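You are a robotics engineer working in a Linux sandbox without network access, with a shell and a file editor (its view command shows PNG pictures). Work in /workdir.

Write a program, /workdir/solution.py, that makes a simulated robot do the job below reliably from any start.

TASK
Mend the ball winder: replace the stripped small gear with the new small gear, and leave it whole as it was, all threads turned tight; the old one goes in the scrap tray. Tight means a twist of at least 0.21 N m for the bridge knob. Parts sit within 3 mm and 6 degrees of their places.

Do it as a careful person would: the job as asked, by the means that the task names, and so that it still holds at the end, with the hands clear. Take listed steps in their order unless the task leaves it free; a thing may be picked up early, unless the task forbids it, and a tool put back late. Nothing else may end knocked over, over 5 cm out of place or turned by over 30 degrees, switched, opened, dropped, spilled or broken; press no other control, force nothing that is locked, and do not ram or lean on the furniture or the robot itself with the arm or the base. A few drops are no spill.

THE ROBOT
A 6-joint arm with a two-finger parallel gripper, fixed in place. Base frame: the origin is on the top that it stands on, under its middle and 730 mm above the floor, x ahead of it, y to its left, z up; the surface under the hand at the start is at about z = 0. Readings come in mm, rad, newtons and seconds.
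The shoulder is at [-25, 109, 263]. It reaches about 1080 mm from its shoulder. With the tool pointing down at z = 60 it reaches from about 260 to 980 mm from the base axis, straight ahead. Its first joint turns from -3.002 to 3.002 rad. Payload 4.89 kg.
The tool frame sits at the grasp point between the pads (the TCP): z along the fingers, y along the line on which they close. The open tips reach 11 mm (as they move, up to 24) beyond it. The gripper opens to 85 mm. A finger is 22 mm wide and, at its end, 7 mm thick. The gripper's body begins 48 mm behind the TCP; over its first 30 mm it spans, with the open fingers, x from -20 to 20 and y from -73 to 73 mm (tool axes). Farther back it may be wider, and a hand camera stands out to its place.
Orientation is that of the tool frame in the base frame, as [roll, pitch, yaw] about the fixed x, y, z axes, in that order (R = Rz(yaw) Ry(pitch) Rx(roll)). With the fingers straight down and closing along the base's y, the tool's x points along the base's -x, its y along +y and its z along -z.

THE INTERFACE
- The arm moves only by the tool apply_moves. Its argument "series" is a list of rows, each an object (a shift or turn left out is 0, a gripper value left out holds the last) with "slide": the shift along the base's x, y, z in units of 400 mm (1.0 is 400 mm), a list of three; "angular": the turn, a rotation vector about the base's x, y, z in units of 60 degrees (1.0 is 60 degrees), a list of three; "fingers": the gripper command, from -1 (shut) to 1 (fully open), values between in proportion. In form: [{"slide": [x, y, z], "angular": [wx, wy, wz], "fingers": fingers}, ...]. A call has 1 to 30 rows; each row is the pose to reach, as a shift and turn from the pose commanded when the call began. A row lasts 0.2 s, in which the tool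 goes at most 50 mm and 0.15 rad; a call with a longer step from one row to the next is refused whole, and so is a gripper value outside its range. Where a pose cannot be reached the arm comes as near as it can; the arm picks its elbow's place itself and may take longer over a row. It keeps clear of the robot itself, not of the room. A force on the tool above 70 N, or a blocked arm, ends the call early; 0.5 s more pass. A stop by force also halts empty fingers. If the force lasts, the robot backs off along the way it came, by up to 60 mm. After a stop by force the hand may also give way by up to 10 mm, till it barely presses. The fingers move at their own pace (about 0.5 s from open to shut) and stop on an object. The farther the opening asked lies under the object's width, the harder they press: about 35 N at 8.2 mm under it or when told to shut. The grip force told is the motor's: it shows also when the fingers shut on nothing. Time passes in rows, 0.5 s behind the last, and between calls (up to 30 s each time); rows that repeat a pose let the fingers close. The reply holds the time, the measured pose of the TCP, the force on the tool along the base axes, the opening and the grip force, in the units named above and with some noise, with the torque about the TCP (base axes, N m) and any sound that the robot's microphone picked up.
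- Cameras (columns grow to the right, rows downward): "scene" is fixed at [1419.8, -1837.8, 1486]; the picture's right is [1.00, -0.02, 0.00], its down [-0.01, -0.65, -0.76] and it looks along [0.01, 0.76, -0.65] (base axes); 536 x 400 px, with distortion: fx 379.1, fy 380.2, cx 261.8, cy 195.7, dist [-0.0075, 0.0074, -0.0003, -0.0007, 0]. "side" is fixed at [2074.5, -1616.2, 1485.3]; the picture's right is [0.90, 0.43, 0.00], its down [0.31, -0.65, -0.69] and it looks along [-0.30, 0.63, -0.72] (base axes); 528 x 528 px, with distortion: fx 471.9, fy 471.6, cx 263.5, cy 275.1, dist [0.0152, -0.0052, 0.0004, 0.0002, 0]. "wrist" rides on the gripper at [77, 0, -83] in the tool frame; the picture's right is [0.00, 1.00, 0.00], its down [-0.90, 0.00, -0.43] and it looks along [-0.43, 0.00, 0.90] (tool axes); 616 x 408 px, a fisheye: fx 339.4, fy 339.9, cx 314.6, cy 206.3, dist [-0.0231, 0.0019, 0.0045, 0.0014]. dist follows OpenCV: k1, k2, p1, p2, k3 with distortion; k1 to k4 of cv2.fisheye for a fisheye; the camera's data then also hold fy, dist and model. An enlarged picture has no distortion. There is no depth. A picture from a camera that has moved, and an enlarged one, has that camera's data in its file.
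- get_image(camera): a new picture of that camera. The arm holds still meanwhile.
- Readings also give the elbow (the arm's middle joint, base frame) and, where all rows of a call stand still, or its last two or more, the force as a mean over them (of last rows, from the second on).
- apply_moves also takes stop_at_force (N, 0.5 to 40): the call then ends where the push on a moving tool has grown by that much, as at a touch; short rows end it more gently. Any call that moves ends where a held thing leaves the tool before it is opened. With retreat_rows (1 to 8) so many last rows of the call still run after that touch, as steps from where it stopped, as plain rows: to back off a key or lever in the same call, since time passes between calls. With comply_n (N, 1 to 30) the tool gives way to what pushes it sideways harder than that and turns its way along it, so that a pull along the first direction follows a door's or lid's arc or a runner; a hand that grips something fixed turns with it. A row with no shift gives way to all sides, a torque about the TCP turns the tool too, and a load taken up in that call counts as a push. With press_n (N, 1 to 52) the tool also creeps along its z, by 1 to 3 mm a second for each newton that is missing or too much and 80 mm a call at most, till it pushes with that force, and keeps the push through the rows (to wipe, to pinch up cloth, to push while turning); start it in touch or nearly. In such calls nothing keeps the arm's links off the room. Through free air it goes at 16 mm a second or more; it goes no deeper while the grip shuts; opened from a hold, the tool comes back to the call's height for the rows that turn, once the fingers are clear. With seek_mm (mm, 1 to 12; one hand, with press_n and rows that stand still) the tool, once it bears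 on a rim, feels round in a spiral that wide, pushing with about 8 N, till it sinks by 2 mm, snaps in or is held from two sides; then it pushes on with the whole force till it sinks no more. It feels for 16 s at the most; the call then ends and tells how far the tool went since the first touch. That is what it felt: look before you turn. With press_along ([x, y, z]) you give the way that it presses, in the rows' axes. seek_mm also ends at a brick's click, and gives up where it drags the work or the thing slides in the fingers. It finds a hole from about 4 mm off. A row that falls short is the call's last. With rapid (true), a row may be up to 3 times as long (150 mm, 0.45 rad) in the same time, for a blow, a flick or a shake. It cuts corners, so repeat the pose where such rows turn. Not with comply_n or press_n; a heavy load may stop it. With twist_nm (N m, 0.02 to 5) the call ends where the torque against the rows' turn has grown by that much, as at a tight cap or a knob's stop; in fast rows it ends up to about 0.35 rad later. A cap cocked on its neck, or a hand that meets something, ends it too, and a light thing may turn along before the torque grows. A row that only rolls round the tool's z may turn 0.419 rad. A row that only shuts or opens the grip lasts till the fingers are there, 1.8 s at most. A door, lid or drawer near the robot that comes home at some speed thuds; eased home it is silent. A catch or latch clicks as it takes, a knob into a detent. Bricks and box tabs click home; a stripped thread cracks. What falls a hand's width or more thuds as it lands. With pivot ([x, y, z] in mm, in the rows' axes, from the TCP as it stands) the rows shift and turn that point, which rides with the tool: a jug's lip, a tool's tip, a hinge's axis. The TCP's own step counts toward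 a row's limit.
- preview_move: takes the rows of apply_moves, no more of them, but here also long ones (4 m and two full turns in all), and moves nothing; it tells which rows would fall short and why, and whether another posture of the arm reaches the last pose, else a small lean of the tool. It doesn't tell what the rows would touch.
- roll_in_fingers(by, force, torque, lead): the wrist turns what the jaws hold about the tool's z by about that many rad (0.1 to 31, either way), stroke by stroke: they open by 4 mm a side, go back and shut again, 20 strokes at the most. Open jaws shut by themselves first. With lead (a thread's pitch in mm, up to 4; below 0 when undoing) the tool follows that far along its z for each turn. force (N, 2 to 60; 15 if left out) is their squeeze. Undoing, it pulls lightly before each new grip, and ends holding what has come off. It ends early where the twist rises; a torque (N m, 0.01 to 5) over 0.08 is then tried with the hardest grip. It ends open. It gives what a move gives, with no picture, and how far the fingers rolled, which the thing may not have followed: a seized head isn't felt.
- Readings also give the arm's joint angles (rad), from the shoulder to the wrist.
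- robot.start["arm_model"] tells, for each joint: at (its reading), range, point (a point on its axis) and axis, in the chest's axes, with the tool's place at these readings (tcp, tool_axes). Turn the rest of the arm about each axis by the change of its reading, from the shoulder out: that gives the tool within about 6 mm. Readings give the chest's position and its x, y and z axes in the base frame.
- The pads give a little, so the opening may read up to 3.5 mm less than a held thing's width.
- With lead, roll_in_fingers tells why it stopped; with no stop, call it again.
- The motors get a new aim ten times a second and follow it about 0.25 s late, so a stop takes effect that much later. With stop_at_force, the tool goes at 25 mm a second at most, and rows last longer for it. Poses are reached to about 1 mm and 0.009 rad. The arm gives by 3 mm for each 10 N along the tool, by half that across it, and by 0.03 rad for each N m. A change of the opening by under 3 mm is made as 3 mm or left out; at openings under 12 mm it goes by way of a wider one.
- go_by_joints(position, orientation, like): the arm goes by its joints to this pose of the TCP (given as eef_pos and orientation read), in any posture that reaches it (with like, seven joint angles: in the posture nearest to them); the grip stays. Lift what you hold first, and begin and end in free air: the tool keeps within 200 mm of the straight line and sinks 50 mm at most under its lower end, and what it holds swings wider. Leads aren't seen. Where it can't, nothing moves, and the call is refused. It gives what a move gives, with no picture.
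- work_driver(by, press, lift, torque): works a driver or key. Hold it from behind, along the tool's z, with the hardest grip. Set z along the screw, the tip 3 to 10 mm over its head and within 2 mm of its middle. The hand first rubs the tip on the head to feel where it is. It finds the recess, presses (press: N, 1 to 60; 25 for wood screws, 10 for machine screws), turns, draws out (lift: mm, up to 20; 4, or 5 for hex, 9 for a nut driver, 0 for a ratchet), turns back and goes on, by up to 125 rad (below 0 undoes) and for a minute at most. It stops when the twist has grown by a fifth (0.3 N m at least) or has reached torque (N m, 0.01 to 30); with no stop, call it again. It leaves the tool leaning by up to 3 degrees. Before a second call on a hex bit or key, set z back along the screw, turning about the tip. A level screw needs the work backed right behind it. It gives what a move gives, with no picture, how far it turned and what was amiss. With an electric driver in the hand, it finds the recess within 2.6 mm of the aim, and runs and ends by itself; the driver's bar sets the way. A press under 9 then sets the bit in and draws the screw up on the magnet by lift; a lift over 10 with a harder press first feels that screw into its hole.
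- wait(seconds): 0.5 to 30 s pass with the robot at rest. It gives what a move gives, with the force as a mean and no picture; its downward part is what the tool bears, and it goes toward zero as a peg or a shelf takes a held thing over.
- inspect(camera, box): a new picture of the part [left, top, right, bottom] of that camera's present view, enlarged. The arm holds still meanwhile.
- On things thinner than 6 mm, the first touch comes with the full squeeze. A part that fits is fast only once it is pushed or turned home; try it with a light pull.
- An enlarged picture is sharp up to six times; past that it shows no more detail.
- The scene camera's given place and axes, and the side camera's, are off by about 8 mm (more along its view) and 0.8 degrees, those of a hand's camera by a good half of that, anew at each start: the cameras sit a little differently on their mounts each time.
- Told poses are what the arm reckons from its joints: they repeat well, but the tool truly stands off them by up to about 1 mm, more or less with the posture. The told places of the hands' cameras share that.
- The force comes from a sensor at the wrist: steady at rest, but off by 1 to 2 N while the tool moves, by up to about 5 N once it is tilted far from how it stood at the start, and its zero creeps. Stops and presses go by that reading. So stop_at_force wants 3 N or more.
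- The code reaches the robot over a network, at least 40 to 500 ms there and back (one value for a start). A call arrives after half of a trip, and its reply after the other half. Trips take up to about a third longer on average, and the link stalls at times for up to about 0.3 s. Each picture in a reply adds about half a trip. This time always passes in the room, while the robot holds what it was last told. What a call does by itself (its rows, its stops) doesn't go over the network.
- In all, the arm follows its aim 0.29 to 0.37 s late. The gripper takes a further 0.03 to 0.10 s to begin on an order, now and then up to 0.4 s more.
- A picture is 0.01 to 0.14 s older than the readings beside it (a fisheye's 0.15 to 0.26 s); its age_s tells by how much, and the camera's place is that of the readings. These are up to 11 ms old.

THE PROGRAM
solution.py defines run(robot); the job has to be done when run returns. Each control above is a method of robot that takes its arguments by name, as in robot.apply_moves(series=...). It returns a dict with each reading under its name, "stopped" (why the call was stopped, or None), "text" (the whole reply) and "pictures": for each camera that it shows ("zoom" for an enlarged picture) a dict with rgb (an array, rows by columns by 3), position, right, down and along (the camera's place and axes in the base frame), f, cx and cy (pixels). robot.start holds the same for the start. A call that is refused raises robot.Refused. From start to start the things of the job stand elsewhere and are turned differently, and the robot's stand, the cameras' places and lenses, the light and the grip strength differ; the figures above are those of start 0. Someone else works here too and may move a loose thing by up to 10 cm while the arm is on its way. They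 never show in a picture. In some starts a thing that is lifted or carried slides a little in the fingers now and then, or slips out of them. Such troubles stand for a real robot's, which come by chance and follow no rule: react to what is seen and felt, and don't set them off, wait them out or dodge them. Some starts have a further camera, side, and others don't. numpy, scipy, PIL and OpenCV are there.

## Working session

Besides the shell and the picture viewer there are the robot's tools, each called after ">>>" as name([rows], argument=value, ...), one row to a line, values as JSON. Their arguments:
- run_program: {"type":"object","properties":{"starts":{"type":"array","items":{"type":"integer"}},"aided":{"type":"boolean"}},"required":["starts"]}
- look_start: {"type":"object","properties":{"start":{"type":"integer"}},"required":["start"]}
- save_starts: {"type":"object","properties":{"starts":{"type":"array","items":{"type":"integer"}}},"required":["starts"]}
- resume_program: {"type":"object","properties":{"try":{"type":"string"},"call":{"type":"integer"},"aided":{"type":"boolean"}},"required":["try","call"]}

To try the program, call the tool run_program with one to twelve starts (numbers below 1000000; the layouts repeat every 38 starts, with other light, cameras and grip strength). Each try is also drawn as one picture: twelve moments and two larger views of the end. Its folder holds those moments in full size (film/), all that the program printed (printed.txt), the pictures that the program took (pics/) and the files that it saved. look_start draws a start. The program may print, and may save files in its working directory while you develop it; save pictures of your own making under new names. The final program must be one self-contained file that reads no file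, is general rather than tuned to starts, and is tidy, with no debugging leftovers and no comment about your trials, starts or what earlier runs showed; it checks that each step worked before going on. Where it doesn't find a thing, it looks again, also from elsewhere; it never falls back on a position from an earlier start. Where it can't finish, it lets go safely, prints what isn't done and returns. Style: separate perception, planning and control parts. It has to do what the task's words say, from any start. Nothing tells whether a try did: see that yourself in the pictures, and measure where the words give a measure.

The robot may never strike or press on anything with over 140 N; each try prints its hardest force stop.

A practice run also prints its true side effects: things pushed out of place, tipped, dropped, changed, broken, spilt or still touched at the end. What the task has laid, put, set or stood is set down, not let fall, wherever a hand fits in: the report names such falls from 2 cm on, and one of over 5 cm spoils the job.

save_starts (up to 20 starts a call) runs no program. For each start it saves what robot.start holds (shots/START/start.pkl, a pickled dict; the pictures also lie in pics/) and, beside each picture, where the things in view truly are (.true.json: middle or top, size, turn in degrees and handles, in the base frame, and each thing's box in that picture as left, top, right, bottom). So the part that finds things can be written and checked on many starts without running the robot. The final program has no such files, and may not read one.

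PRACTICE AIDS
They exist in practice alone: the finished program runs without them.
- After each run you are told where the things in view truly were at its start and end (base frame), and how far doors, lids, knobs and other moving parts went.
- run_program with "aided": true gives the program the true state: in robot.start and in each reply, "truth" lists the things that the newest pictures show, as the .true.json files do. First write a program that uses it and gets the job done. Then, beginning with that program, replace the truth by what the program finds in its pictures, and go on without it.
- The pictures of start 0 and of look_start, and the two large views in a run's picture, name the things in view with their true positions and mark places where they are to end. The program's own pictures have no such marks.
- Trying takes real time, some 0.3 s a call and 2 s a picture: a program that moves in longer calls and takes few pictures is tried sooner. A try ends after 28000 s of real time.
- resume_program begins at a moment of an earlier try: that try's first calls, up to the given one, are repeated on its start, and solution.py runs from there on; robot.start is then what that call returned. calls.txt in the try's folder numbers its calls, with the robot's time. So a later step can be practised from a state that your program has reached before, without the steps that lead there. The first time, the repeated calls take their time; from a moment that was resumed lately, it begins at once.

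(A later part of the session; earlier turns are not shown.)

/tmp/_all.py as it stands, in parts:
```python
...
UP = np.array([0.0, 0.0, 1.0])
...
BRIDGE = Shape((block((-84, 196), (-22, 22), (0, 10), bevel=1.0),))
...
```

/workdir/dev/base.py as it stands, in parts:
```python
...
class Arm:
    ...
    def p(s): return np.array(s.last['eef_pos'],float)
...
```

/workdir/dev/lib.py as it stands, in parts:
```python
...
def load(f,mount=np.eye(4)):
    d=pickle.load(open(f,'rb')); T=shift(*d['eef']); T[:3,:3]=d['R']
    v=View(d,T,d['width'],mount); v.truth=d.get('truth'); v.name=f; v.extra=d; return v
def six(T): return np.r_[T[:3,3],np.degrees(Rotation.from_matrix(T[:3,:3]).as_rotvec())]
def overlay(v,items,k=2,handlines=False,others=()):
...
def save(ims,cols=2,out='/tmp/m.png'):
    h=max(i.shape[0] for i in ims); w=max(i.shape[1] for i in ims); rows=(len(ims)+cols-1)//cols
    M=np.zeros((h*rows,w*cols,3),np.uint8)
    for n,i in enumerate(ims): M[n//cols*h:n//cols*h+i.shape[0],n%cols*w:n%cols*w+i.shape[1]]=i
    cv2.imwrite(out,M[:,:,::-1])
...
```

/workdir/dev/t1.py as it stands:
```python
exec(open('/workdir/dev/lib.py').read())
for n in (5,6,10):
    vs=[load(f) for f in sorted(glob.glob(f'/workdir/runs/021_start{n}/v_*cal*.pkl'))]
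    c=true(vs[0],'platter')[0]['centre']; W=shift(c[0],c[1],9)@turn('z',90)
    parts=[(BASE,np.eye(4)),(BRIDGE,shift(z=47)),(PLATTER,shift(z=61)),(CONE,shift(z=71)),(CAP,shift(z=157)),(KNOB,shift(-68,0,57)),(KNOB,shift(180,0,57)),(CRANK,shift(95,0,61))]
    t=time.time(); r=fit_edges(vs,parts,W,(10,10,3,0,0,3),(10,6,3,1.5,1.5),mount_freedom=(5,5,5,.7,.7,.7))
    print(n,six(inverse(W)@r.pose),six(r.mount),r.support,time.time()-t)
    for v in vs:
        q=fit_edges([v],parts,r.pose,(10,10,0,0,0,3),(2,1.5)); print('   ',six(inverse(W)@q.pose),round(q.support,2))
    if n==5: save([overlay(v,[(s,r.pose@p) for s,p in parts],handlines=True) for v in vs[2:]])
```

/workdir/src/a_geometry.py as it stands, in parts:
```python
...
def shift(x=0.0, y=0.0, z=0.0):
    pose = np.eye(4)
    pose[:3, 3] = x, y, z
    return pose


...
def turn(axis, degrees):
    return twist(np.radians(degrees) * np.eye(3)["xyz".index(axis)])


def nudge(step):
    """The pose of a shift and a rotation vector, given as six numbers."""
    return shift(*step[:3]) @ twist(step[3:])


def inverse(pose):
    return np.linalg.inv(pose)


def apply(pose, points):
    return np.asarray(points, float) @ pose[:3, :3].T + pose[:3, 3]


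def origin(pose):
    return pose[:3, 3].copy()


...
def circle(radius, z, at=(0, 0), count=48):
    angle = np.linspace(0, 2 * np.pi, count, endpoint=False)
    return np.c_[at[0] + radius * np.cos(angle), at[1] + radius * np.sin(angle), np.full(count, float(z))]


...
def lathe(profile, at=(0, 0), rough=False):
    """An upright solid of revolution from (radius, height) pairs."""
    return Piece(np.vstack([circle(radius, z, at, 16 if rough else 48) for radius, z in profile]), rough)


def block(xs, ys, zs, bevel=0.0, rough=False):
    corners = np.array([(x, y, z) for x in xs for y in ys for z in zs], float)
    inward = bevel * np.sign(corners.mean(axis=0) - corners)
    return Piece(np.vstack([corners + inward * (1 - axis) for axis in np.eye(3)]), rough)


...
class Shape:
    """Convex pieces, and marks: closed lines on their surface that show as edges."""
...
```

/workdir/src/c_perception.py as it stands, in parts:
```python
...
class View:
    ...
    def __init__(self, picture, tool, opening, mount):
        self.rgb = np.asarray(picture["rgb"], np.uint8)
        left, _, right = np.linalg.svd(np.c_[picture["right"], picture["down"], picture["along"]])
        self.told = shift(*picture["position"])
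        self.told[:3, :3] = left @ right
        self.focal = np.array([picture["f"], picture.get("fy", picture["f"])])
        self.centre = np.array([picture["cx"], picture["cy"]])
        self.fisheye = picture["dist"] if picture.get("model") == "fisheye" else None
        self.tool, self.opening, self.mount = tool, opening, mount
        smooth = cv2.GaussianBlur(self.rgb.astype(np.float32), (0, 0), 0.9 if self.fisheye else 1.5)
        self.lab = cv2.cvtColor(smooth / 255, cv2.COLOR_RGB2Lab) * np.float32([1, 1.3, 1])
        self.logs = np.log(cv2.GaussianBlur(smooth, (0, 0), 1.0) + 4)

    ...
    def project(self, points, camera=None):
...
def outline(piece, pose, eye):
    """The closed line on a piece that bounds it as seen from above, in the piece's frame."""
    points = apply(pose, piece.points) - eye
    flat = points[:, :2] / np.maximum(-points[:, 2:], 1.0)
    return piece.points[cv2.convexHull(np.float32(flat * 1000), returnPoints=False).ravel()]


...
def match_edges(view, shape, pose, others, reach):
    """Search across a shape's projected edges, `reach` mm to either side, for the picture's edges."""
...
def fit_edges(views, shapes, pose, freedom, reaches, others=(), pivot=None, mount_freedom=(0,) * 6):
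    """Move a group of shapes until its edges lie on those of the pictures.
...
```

View /tmp/m.png

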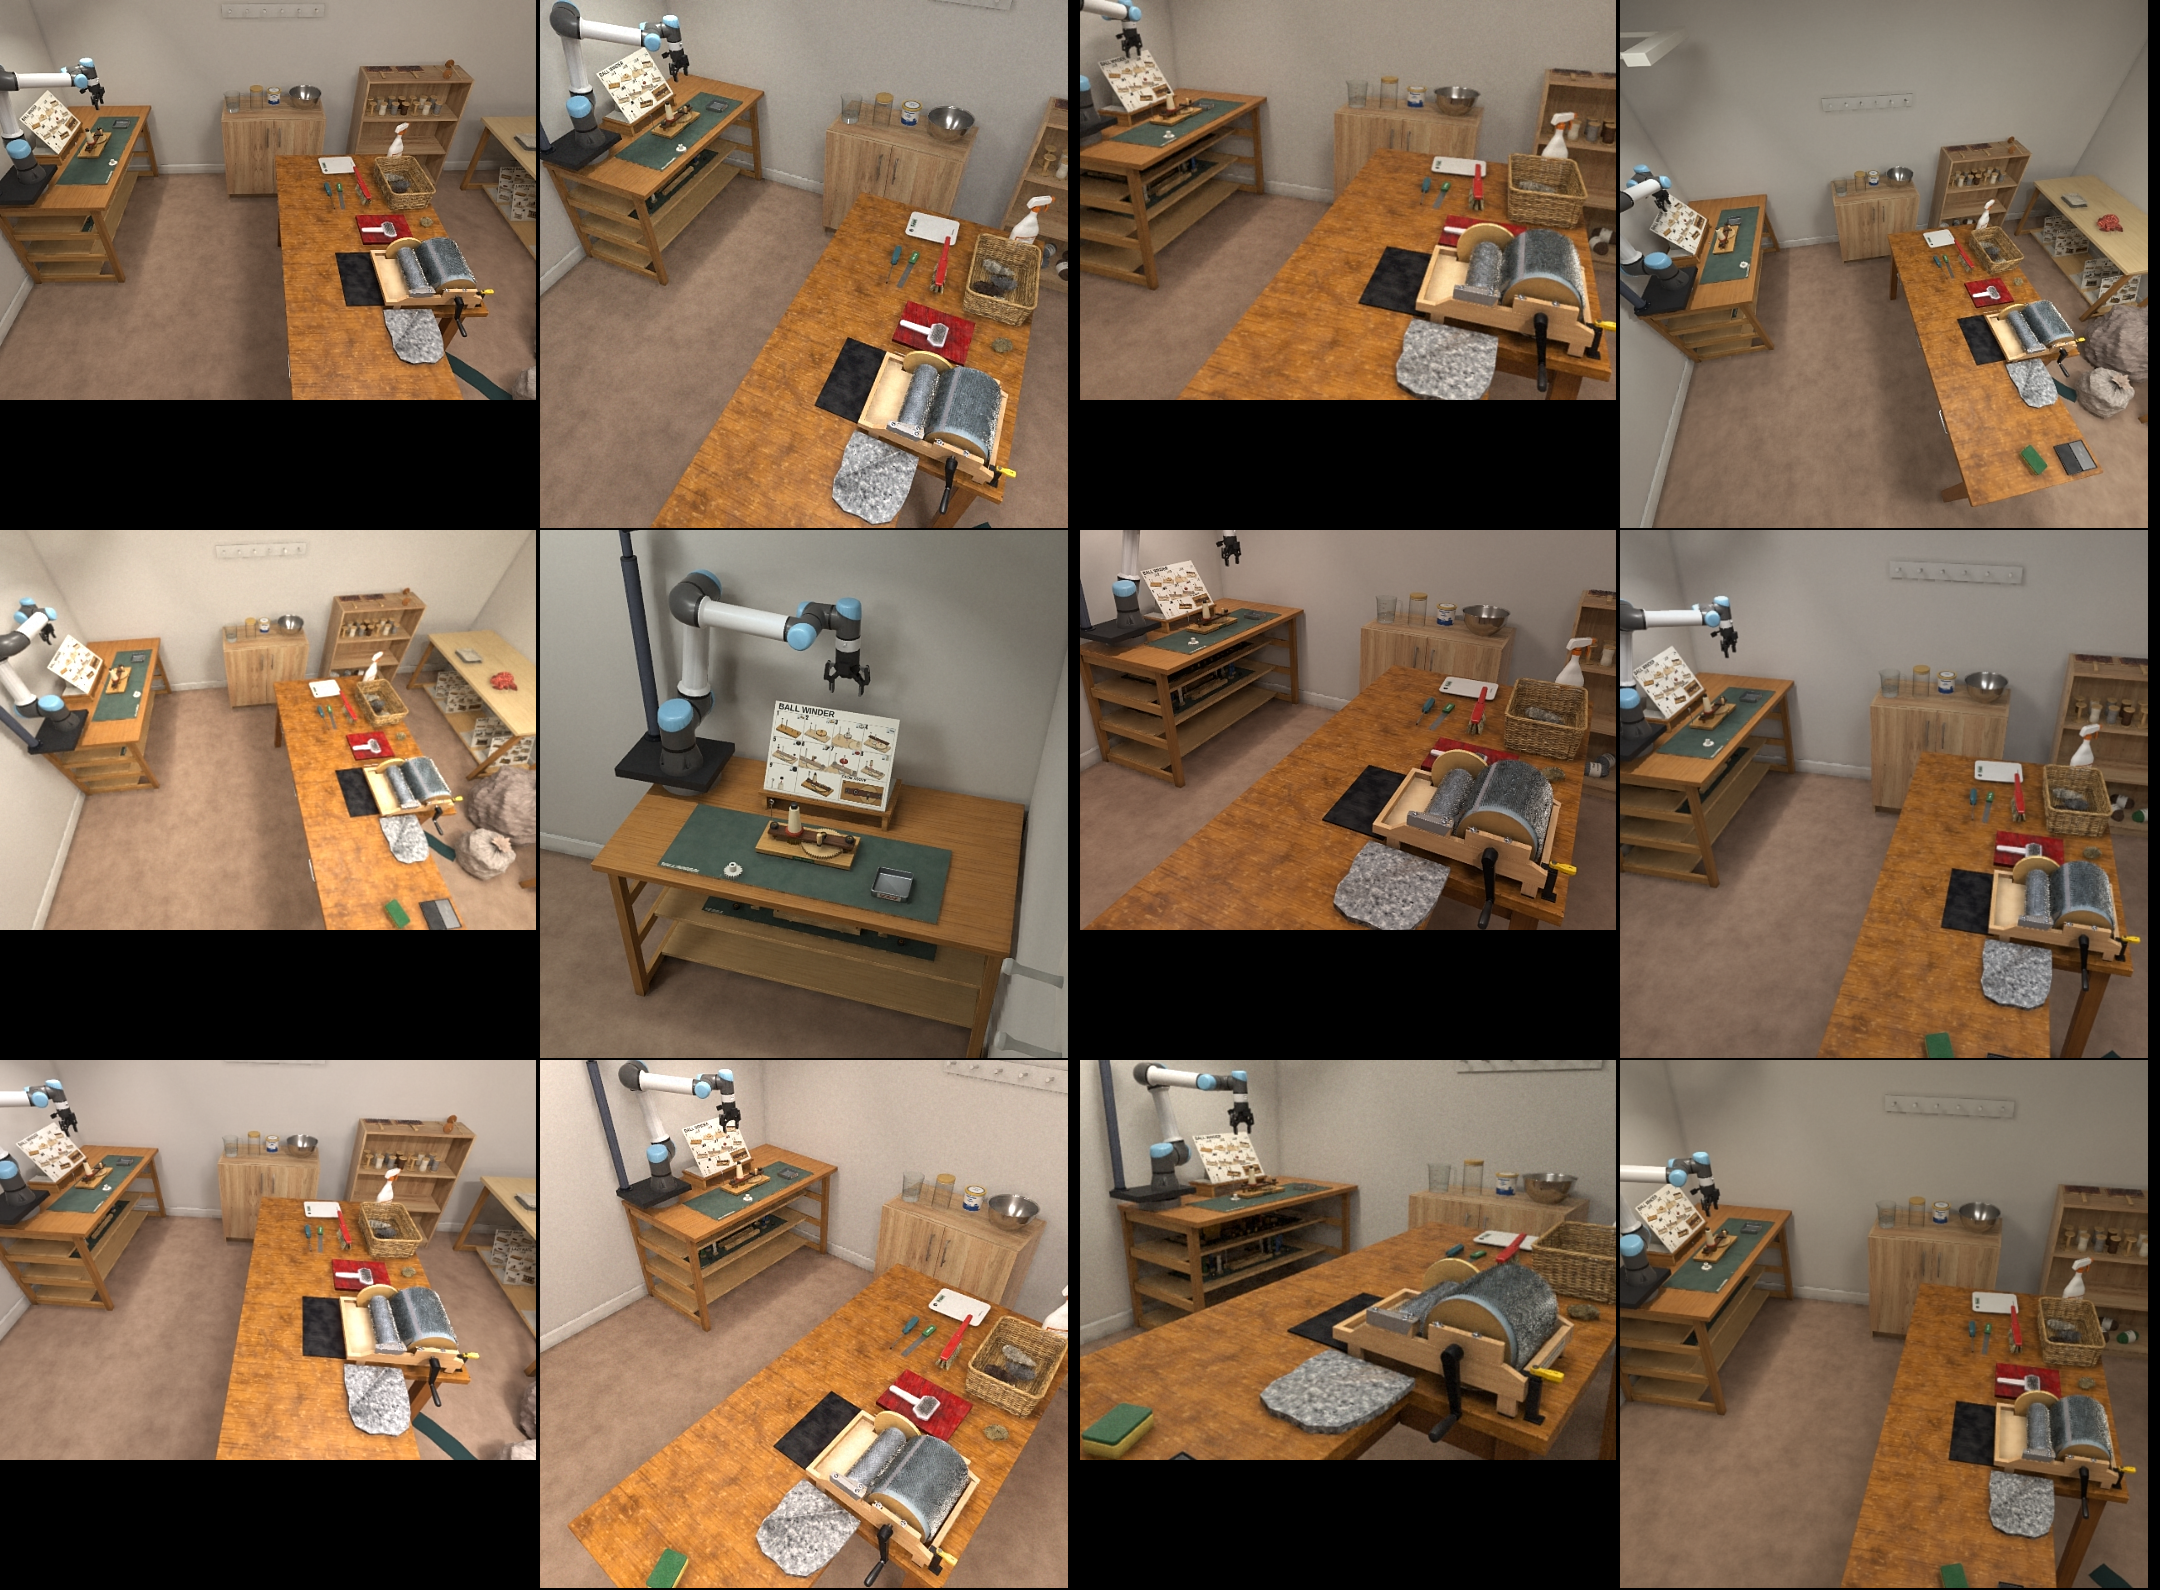

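```bash
cd /workdir && sed -i 's/self.fisheye = picture\["dist"\] if/self.fisheye = list(picture["dist"]) if/' src/c_perception.py && python3 dev/t1.py
```

```text
5 [-0.5   0.3   0.91  0.    0.    0.01] [-1.93  1.67 -0.8   0.03 -0.15 -0.05] 0.7994607 0.7134990692138672
    [ 0.18  0.31  0.91  0.    0.   -0.02] 0.82
    [-0.81  0.38  0.91  0.    0.   -0.02] 0.79
    [-0.52  0.27  0.91  0.    0.    0.01] 0.82
    [-0.37  0.31  0.91  0.    0.   -0.04] 0.86
    [-0.56  0.18  0.91  0.    0.    0.09] 0.78
    [-0.64  0.2   0.91  0.    0.    0.05] 0.77
6 [-0.56 -0.13  0.2   0.    0.    0.03] [-1.09 -0.96 -9.18 -0.42 -0.07 -0.38] 0.79360116 0.7739708423614502
    [-0.11 -0.16  0.2   0.    0.    0.05] 0.83
    [-1.02 -0.15  0.2   0.    0.    0.06] 0.8
    [-0.63 -0.11  0.2   0.    0.    0.04] 0.86
    [-0.65 -0.1   0.2   0.    0.   -0.03] 0.84
    [-0.5  -0.2   0.2   0.    0.    0.11] 0.78
    [-0.59 -0.01  0.2   0.    0.   -0.03] 0.74
10 [-0.3  -0.54  0.28  0.    0.   -0.08] [-0.23 -2.38 -9.38 -0.14  0.09 -0.12] 0.8036848 0.8926911354064941
    [ 0.3  -0.56  0.28  0.    0.   -0.06] 0.81
    [-0.64 -0.5   0.28  0.    0.   -0.1 ] 0.81
    [-0.27 -0.6   0.28  0.    0.   -0.09] 0.84
    [-0.15 -0.54  0.28  0.    0.   -0.11] 0.85
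    [-0.33 -0.6   0.28  0.    0.   -0.  ] 0.79
    [-0.67 -0.35  0.28  0.    0.   -0.16] 0.8
```

View /tmp/m.png

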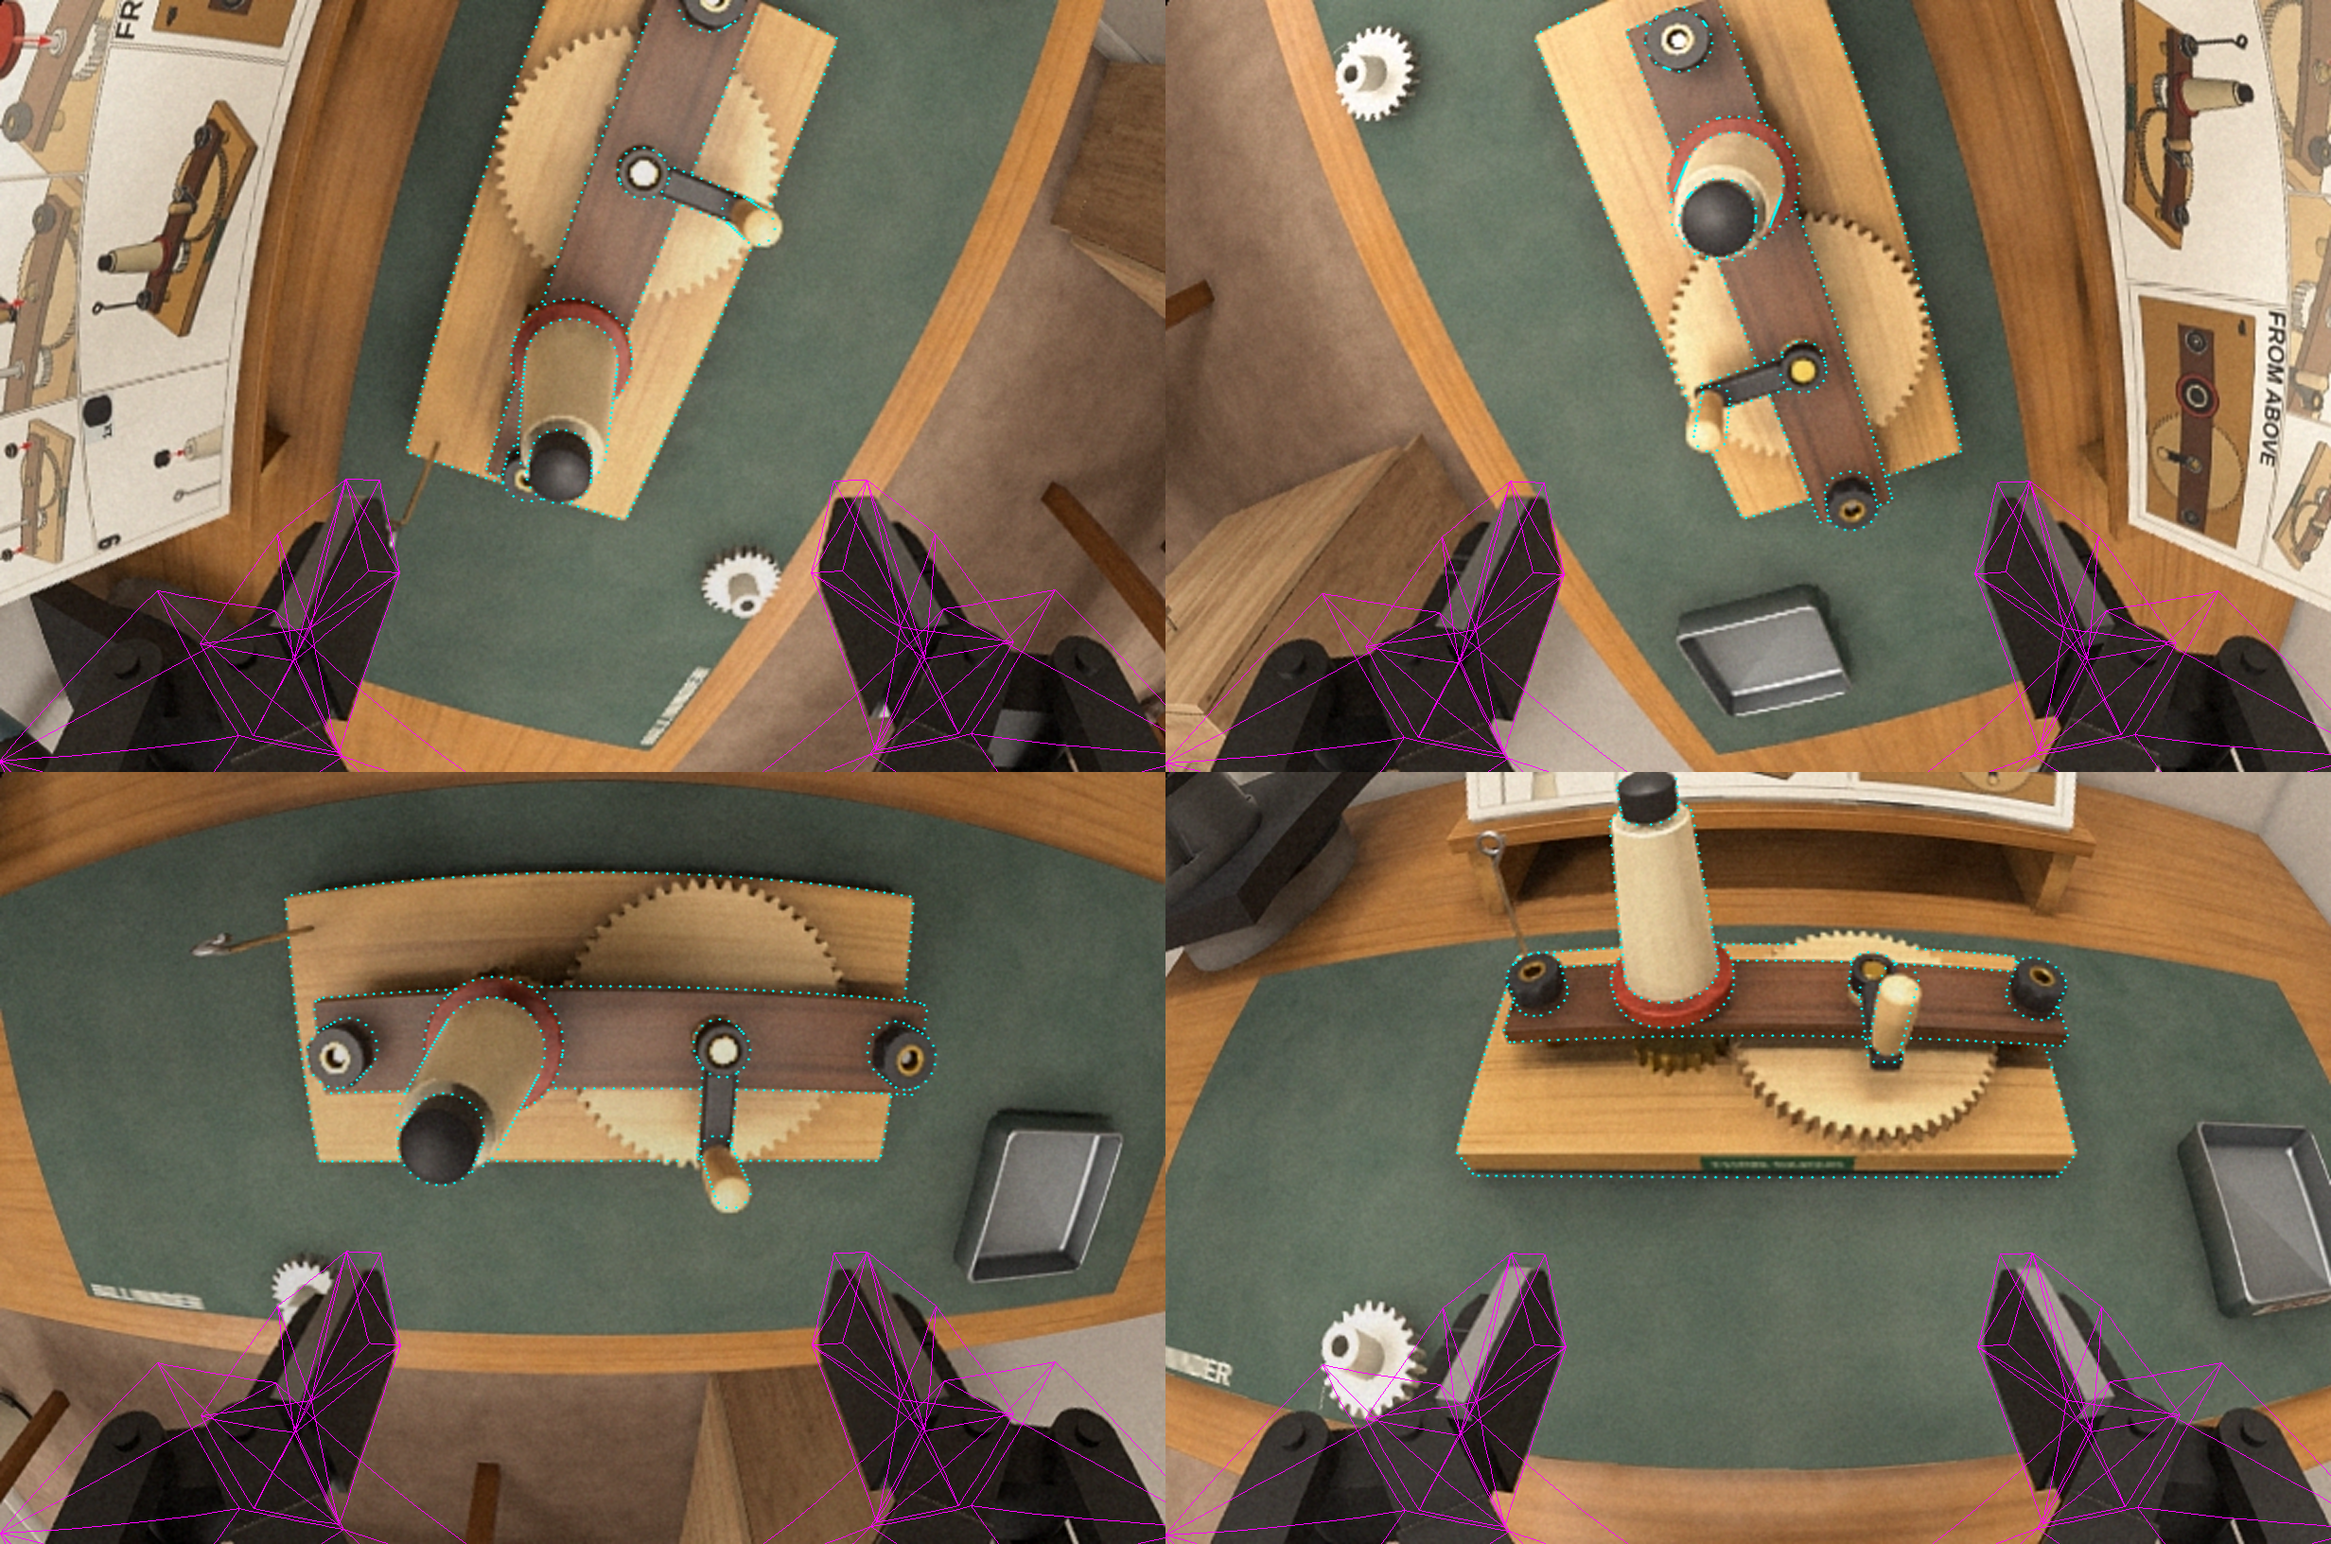

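```bash
cd /workdir && cat > dev/t2.py <<'EOF'
exec(open('/workdir/dev/lib.py').read())
BASE=Shape((block((-110,200),(-72,72),(5,25),bevel=1.0),)+BASE.pieces[1:])
for st,runs in ((8,range(11,21)),(0,(3,4,5,6,8))):
    fs=[f for r in runs for f in sorted(glob.glob(f'/workdir/runs/{r:03d}_start{st}/v_*.pkl'))]
    vs=[load(f) for f in fs]
    for v in vs:
        if not v.fisheye and st==8: print(v.name[14:],origin(v.tool),v.opening,end=' | ')
    W=shift(265,430,9)@turn('z',90)
    full=[v for v in vs if v.fisheye and origin(v.camera)[2]>200 and np.linalg.norm(origin(v.tool)[:2]-[280,470])<220]
    r=fit_edges(full,[(BASE,np.eye(4))],W,(10,10,1,0,0,3),(10,6,3,1.5,1.5),mount_freedom=(5,5,5,.7,.7,.7),others=[(BRIDGE,W@shift(z=47))])
    print('\n',st,len(full),six(inverse(W)@r.pose),six(r.mount),r.support)
    pickle.dump(r.mount,open(f'/workdir/dev/mount{st}.pkl','wb'))
EOF
python3 dev/t2.py
```

```text
011_start8/v_000_stud.pkl [265.4 608.3 136.6] 26.5 | 012_start8/v_000_stud.pkl [265.1 609.9 148. ] 25.6 | 012_start8/v_001_knob.pkl [265.1 609.9 148. ] 25.6 | 013_start8/v_000_knob.pkl [429.5 480.6 100.3] 39.9 | 013_start8/v_001_s.pkl [264.6 362.6  95.9] 36.8 | 013_start8/v_004_stud.pkl [264.5 505.1 140.4] 61.9 | 013_start8/v_005_hub.pkl [264.5 505.1 140.4] 61.9 | 013_start8/v_006_hub.pkl [264.5 505.1 140.4] 61.9 | 013_start8/v_007_s.pkl [264.6 505.3  77.2] 44.1 | 013_start8/v_013_gear.pkl [347.2 430.1 191.8] 45.1 | 013_start8/v_014_tip.pkl [347.2 430.1 191.8] 45.1 | 013_start8/v_015_side.pkl [277.2 430.2  71.5] 45.1 | 013_start8/v_016_gear.pkl [277.3 430.   71.5] 22.1 | 013_start8/v_017_gear.pkl [277.2 429.7 221.1] 22.1 | 013_start8/v_018_gear.pkl [277.1 430.4 221.7] 22.1 | 014_start8/v_000_gear.pkl [278.  430.1 217.6] 22.1 | 016_start8/v_002_new.pkl [476.3 333.6  96.5] 39.7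 | 016_start8/v_004_new.pkl [302.3 429.4 231.3] 22.1 | 016_start8/v_005_new.pkl [327.3 429.5 111.3] 39.7 | 016_start8/v_009_hub.pkl [264.6 504.9 109.8] 44.1 | 016_start8/v_011_knob.pkl [264.9 609.8 130.4] 26.0 | 016_start8/v_012_knob.pkl [264.3 609.2  96.3] 27.9 | 016_start8/v_013_knob.pkl [264.3 609.5  95.7] 26.9 | 018_start8/v_000_crank.pkl [390.9 560.3 200.2] 41.6 | 018_start8/v_001_crank.pkl [390.7 559.7 130.2] 22.1 | 018_start8/v_002_crank.pkl [264.6 524.5 130.3] 22.1 | 020_start8/v_007_platter.pkl [388.6 130.   80.6] 74.8 | 020_start8/v_008_platter.pkl [273.6 430.1 211.4] 58.0 | 020_start8/v_009_platter.pkl [323.5 430.1 131.5] 74.8 | 020_start8/v_010_cone.pkl [199.4 730.5 149.6] 54.8 | 020_start8/v_011_cone.pkl [264.7 430.3 270.4] 34.9 | 020_start8/v_012_cone.pkl [264.6 429.9 250.5] 55.6 | 020_start8/v_013_cap.pkl [410.1 640.1  99.9] 39.7 | 020_start8/v_014_cap.pkl [264.8 429.8 219.4] 22.1 | 
 8 12 [-0.49  0.43 -0.43  0.    0.   -0.04] [-0.47  3.99  0.06 -0.15  0.56 -0.05] 0.9112847

 0 12 [-0.51 -0.37  0.35  0.    0.   -0.  ] [ 0.72  1.77  0.48 -0.01  0.39 -0.36] 0.8600419
```

```bash
cd /workdir && cat > dev/shapefit.py <<'EOF'
exec(open('/workdir/dev/lib.py').read())
from scipy.optimize import least_squares
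from scipy.spatial import cKDTree
def dense(v,shape,pose):
    eye=origin(v.camera); L=[]
    for line in [outline(p,pose,eye) for p in shape.pieces if not p.rough]+list(shape.marks):
        nxt=np.roll(line,-1,axis=0)
        for a,b in zip(line,nxt):
            n=int(np.linalg.norm(b-a)/2)+1; s=np.linspace(a,b,n+1); L.append(np.stack([s[:-1],s[1:]],1))
    L=np.vstack(L); A=v.project(apply(pose,L[:,0])); B=v.project(apply(pose,L[:,1])); return A,B
def sd(A,B,q):
    d=B-A; l=(d*d).sum(1)+1e-9
    t=np.clip(((q[:,None]-A)*d).sum(2)/l,0,1); e=q[:,None]-(A+t[...,None]*d); D=np.linalg.norm(e,axis=2); k=D.argmin(1); r=np.arange(len(q))
    return D[r,k]*np.sign(e[r,k,0]*d[k,1]-e[r,k,1]*d[k,0])
def shapefit(fn,p0,obs,sig=0.7,reaches=(1.5,0.8,0.5)):
    names=list(p0); x0=np.array([p0[k] for k in names],float); x=x0.copy()
    obs=[list(o) for o in obs]
    for o in obs: o[1]=fit_edges([o[0]],[(fn(**p0),np.eye(4))],o[1],o[2],(3,2,1),others=o[3] if len(o)>3 else ()).pose
    for reach in reaches:
        S=fn(**dict(zip(names,x))); E=[match_edges(o[0],S,o[1],o[3] if len(o)>3 else (),reach) for o in obs]
        sp=[np.array(o[2])*np.r_[1,1,1,[np.pi/180]*3] for o in obs]; idx=[np.flatnonzero(s) for s in sp]
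        def poses(z):
            out=[];k=len(x)
            for o,s,i in zip(obs,sp,idx):
                st=np.zeros(6); st[i]=z[k:k+len(i)]*s[i]; k+=len(i); out.append(o[1]@nudge(st))
            return out
        def f(z):
            S=fn(**dict(zip(names,z[:len(x)]))); r=[(z[:len(x)]-x0)/sig,z[len(x):]]
            for o,e,P in zip(obs,E,poses(z)):
                k=e.strength>0.5; r.append(sd(*dense(o[0],S,P),e.targets[k])/e.noise[k]*1.5)
            return np.concatenate(r)
        z=least_squares(f,np.r_[x,np.zeros(sum(map(len,idx)))],loss='cauchy',diff_step=None,x_scale=1,max_nfev=12,jac=lambda z:np.stack([(f(z+0.02*d)-f0)/0.02 for f0 in [f(z)] for d in np.eye(len(z))],1)).x
        for o,P in zip(obs,poses(z)): o[1]=P
        x=z[:len(x)]
    print({k:round(float(v),2) for k,v in zip(names,x)})
    S=fn(**dict(zip(names,x)))
    for o in obs: print('   ',o[0].name[14:],six(o[1]),round(fit_edges([o[0]],[(S,np.eye(4))],o[1],o[2],(1.5,),others=o[3] if len(o)>3 else ()).support,2))
    return [overlay(o[0],[(S,o[1])],k=1,others=o[3] if len(o)>3 else ()) for o in obs]
EOF
cat > dev/t3.py <<'EOF'
exec(open('/workdir/dev/shapefit.py').read())
M=pickle.load(open('/workdir/dev/mount8.pkl','rb'))
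L=lambda s: load(glob.glob(f'/workdir/runs/{s[:3]}_start8/v_{s[4:]}*')[0],M)
XY=(3,3,0.2,0,0,0); XYR=(3,3,0.2,0,0,5); H=(2,2,0.3,1,1,0); HR=(2,2,0.3,1,1,5)
ims=[]
def under(v,dz): return shift(*origin(v.tool)-dz*UP)
f=lambda R,b,h,c,top:Shape((lathe([(R-b,0),(R,b),(R,top-b),(R-b,top)]),),(circle(h,top-c),))
ims+=shapefit(f,dict(R=29,b=1,h=5.5,c=1,top=10),[(L('020_007'),shift(340,130,9),XY),(L('020_008'),shift(265,430,190),H),(L('020_009'),shift(265,430,70),XY,[(BASE,shift(265,430,9)@turn('z',90))])])
f=lambda R,b,r,c,h,d,top:Shape((lathe([(R-b,0),(R,b),(r,top-c),(r-c,top)]),),(circle(h,top-d),))
v=L('020_011'); ims+=shapefit(f,dict(R=22,b=1,r=15,c=1.5,h=5.5,d=1.5,top=84),[(L('020_010'),shift(200,730,9),XY),(v,under(v,75),H),(L('020_012'),shift(265,430,80),XY)])
f=lambda b,z1,r2,z2:Shape((lathe([(11-b,0),(11,b),(11,z1),(r2,z2),(3,16)]),))
v=L('020_014'); ims+=shapefit(f,dict(b=1,z1=12,r2=8,z2=14.8),[(L('020_013'),shift(411,640,9),XY),(v,under(v,26),H)])
f=lambda R,r,z1,ro,ri,top,zi:Shape((lathe([(R-1,0),(R,1),(R,z1),(r,top)]),),(circle(ro,top),))
v=L('016_011'); ims+=shapefit(f,dict(R=13.5,r=12.5,z1=16,ro=6.5,ri=4,top=18,zi=17),[(L('013_000'),shift(430,480,9),XY),(v,under(v,30.5),H),(L('016_012'),shift(264.5,610,66),XY),(L('016_013'),shift(264.5,610,66),XY)])
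save(ims,4)
EOF
python3 dev/t3.py
```

```text
{'R': 28.93, 'b': 1.07, 'h': 5.5, 'c': 1.0, 'top': 10.07}
    020_start8/v_007_platter.pkl [340.32 130.33   8.92   0.     0.     0.  ] 0.98
    020_start8/v_008_platter.pkl [265.19 429.85 189.36   0.04   0.01   0.  ] 0.99
    020_start8/v_009_platter.pkl [264.89 430.37  69.78   0.     0.     0.  ] 1.0
{'R': 22.06, 'b': 0.96, 'r': 15.02, 'c': 1.0, 'h': 5.5, 'd': 1.5, 'top': 83.87}
    020_start8/v_010_cone.pkl [200.55 729.87   9.36   0.     0.     0.  ] 1.0
    020_start8/v_011_cone.pkl [265.62 430.27 195.2    0.02   0.19  -0.  ] 0.86
    020_start8/v_012_cone.pkl [264.86 430.11  80.01   0.     0.     0.  ] 0.87
{'b': -0.21, 'z1': 12.11, 'r2': 8.0, 'z2': 14.8}
    020_start8/v_013_cap.pkl [411.7  640.29   7.55   0.     0.     0.  ] 0.78
    020_start8/v_014_cap.pkl [266.59 429.71 192.65   0.08  -2.22  -0.  ] 1.0
{'R': 12.7, 'r': 13.0, 'z1': 16.0, 'ro': 6.67, 'ri': 4.0, 'top': 17.92, 'zi': 17.0}
    013_start8/v_000_knob.pkl [429.53 479.91   8.85   0.     0.     0.  ] 0.71
    016_start8/v_011_knob.pkl [264.98 609.69 100.05  -0.15   0.33  -0.  ] 0.79
    016_start8/v_012_knob.pkl [264.33 610.17  65.96   0.     0.     0.  ] 0.59
    016_start8/v_013_knob.pkl [264.36 610.09  66.13   0.     0.     0.  ] 0.71
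```

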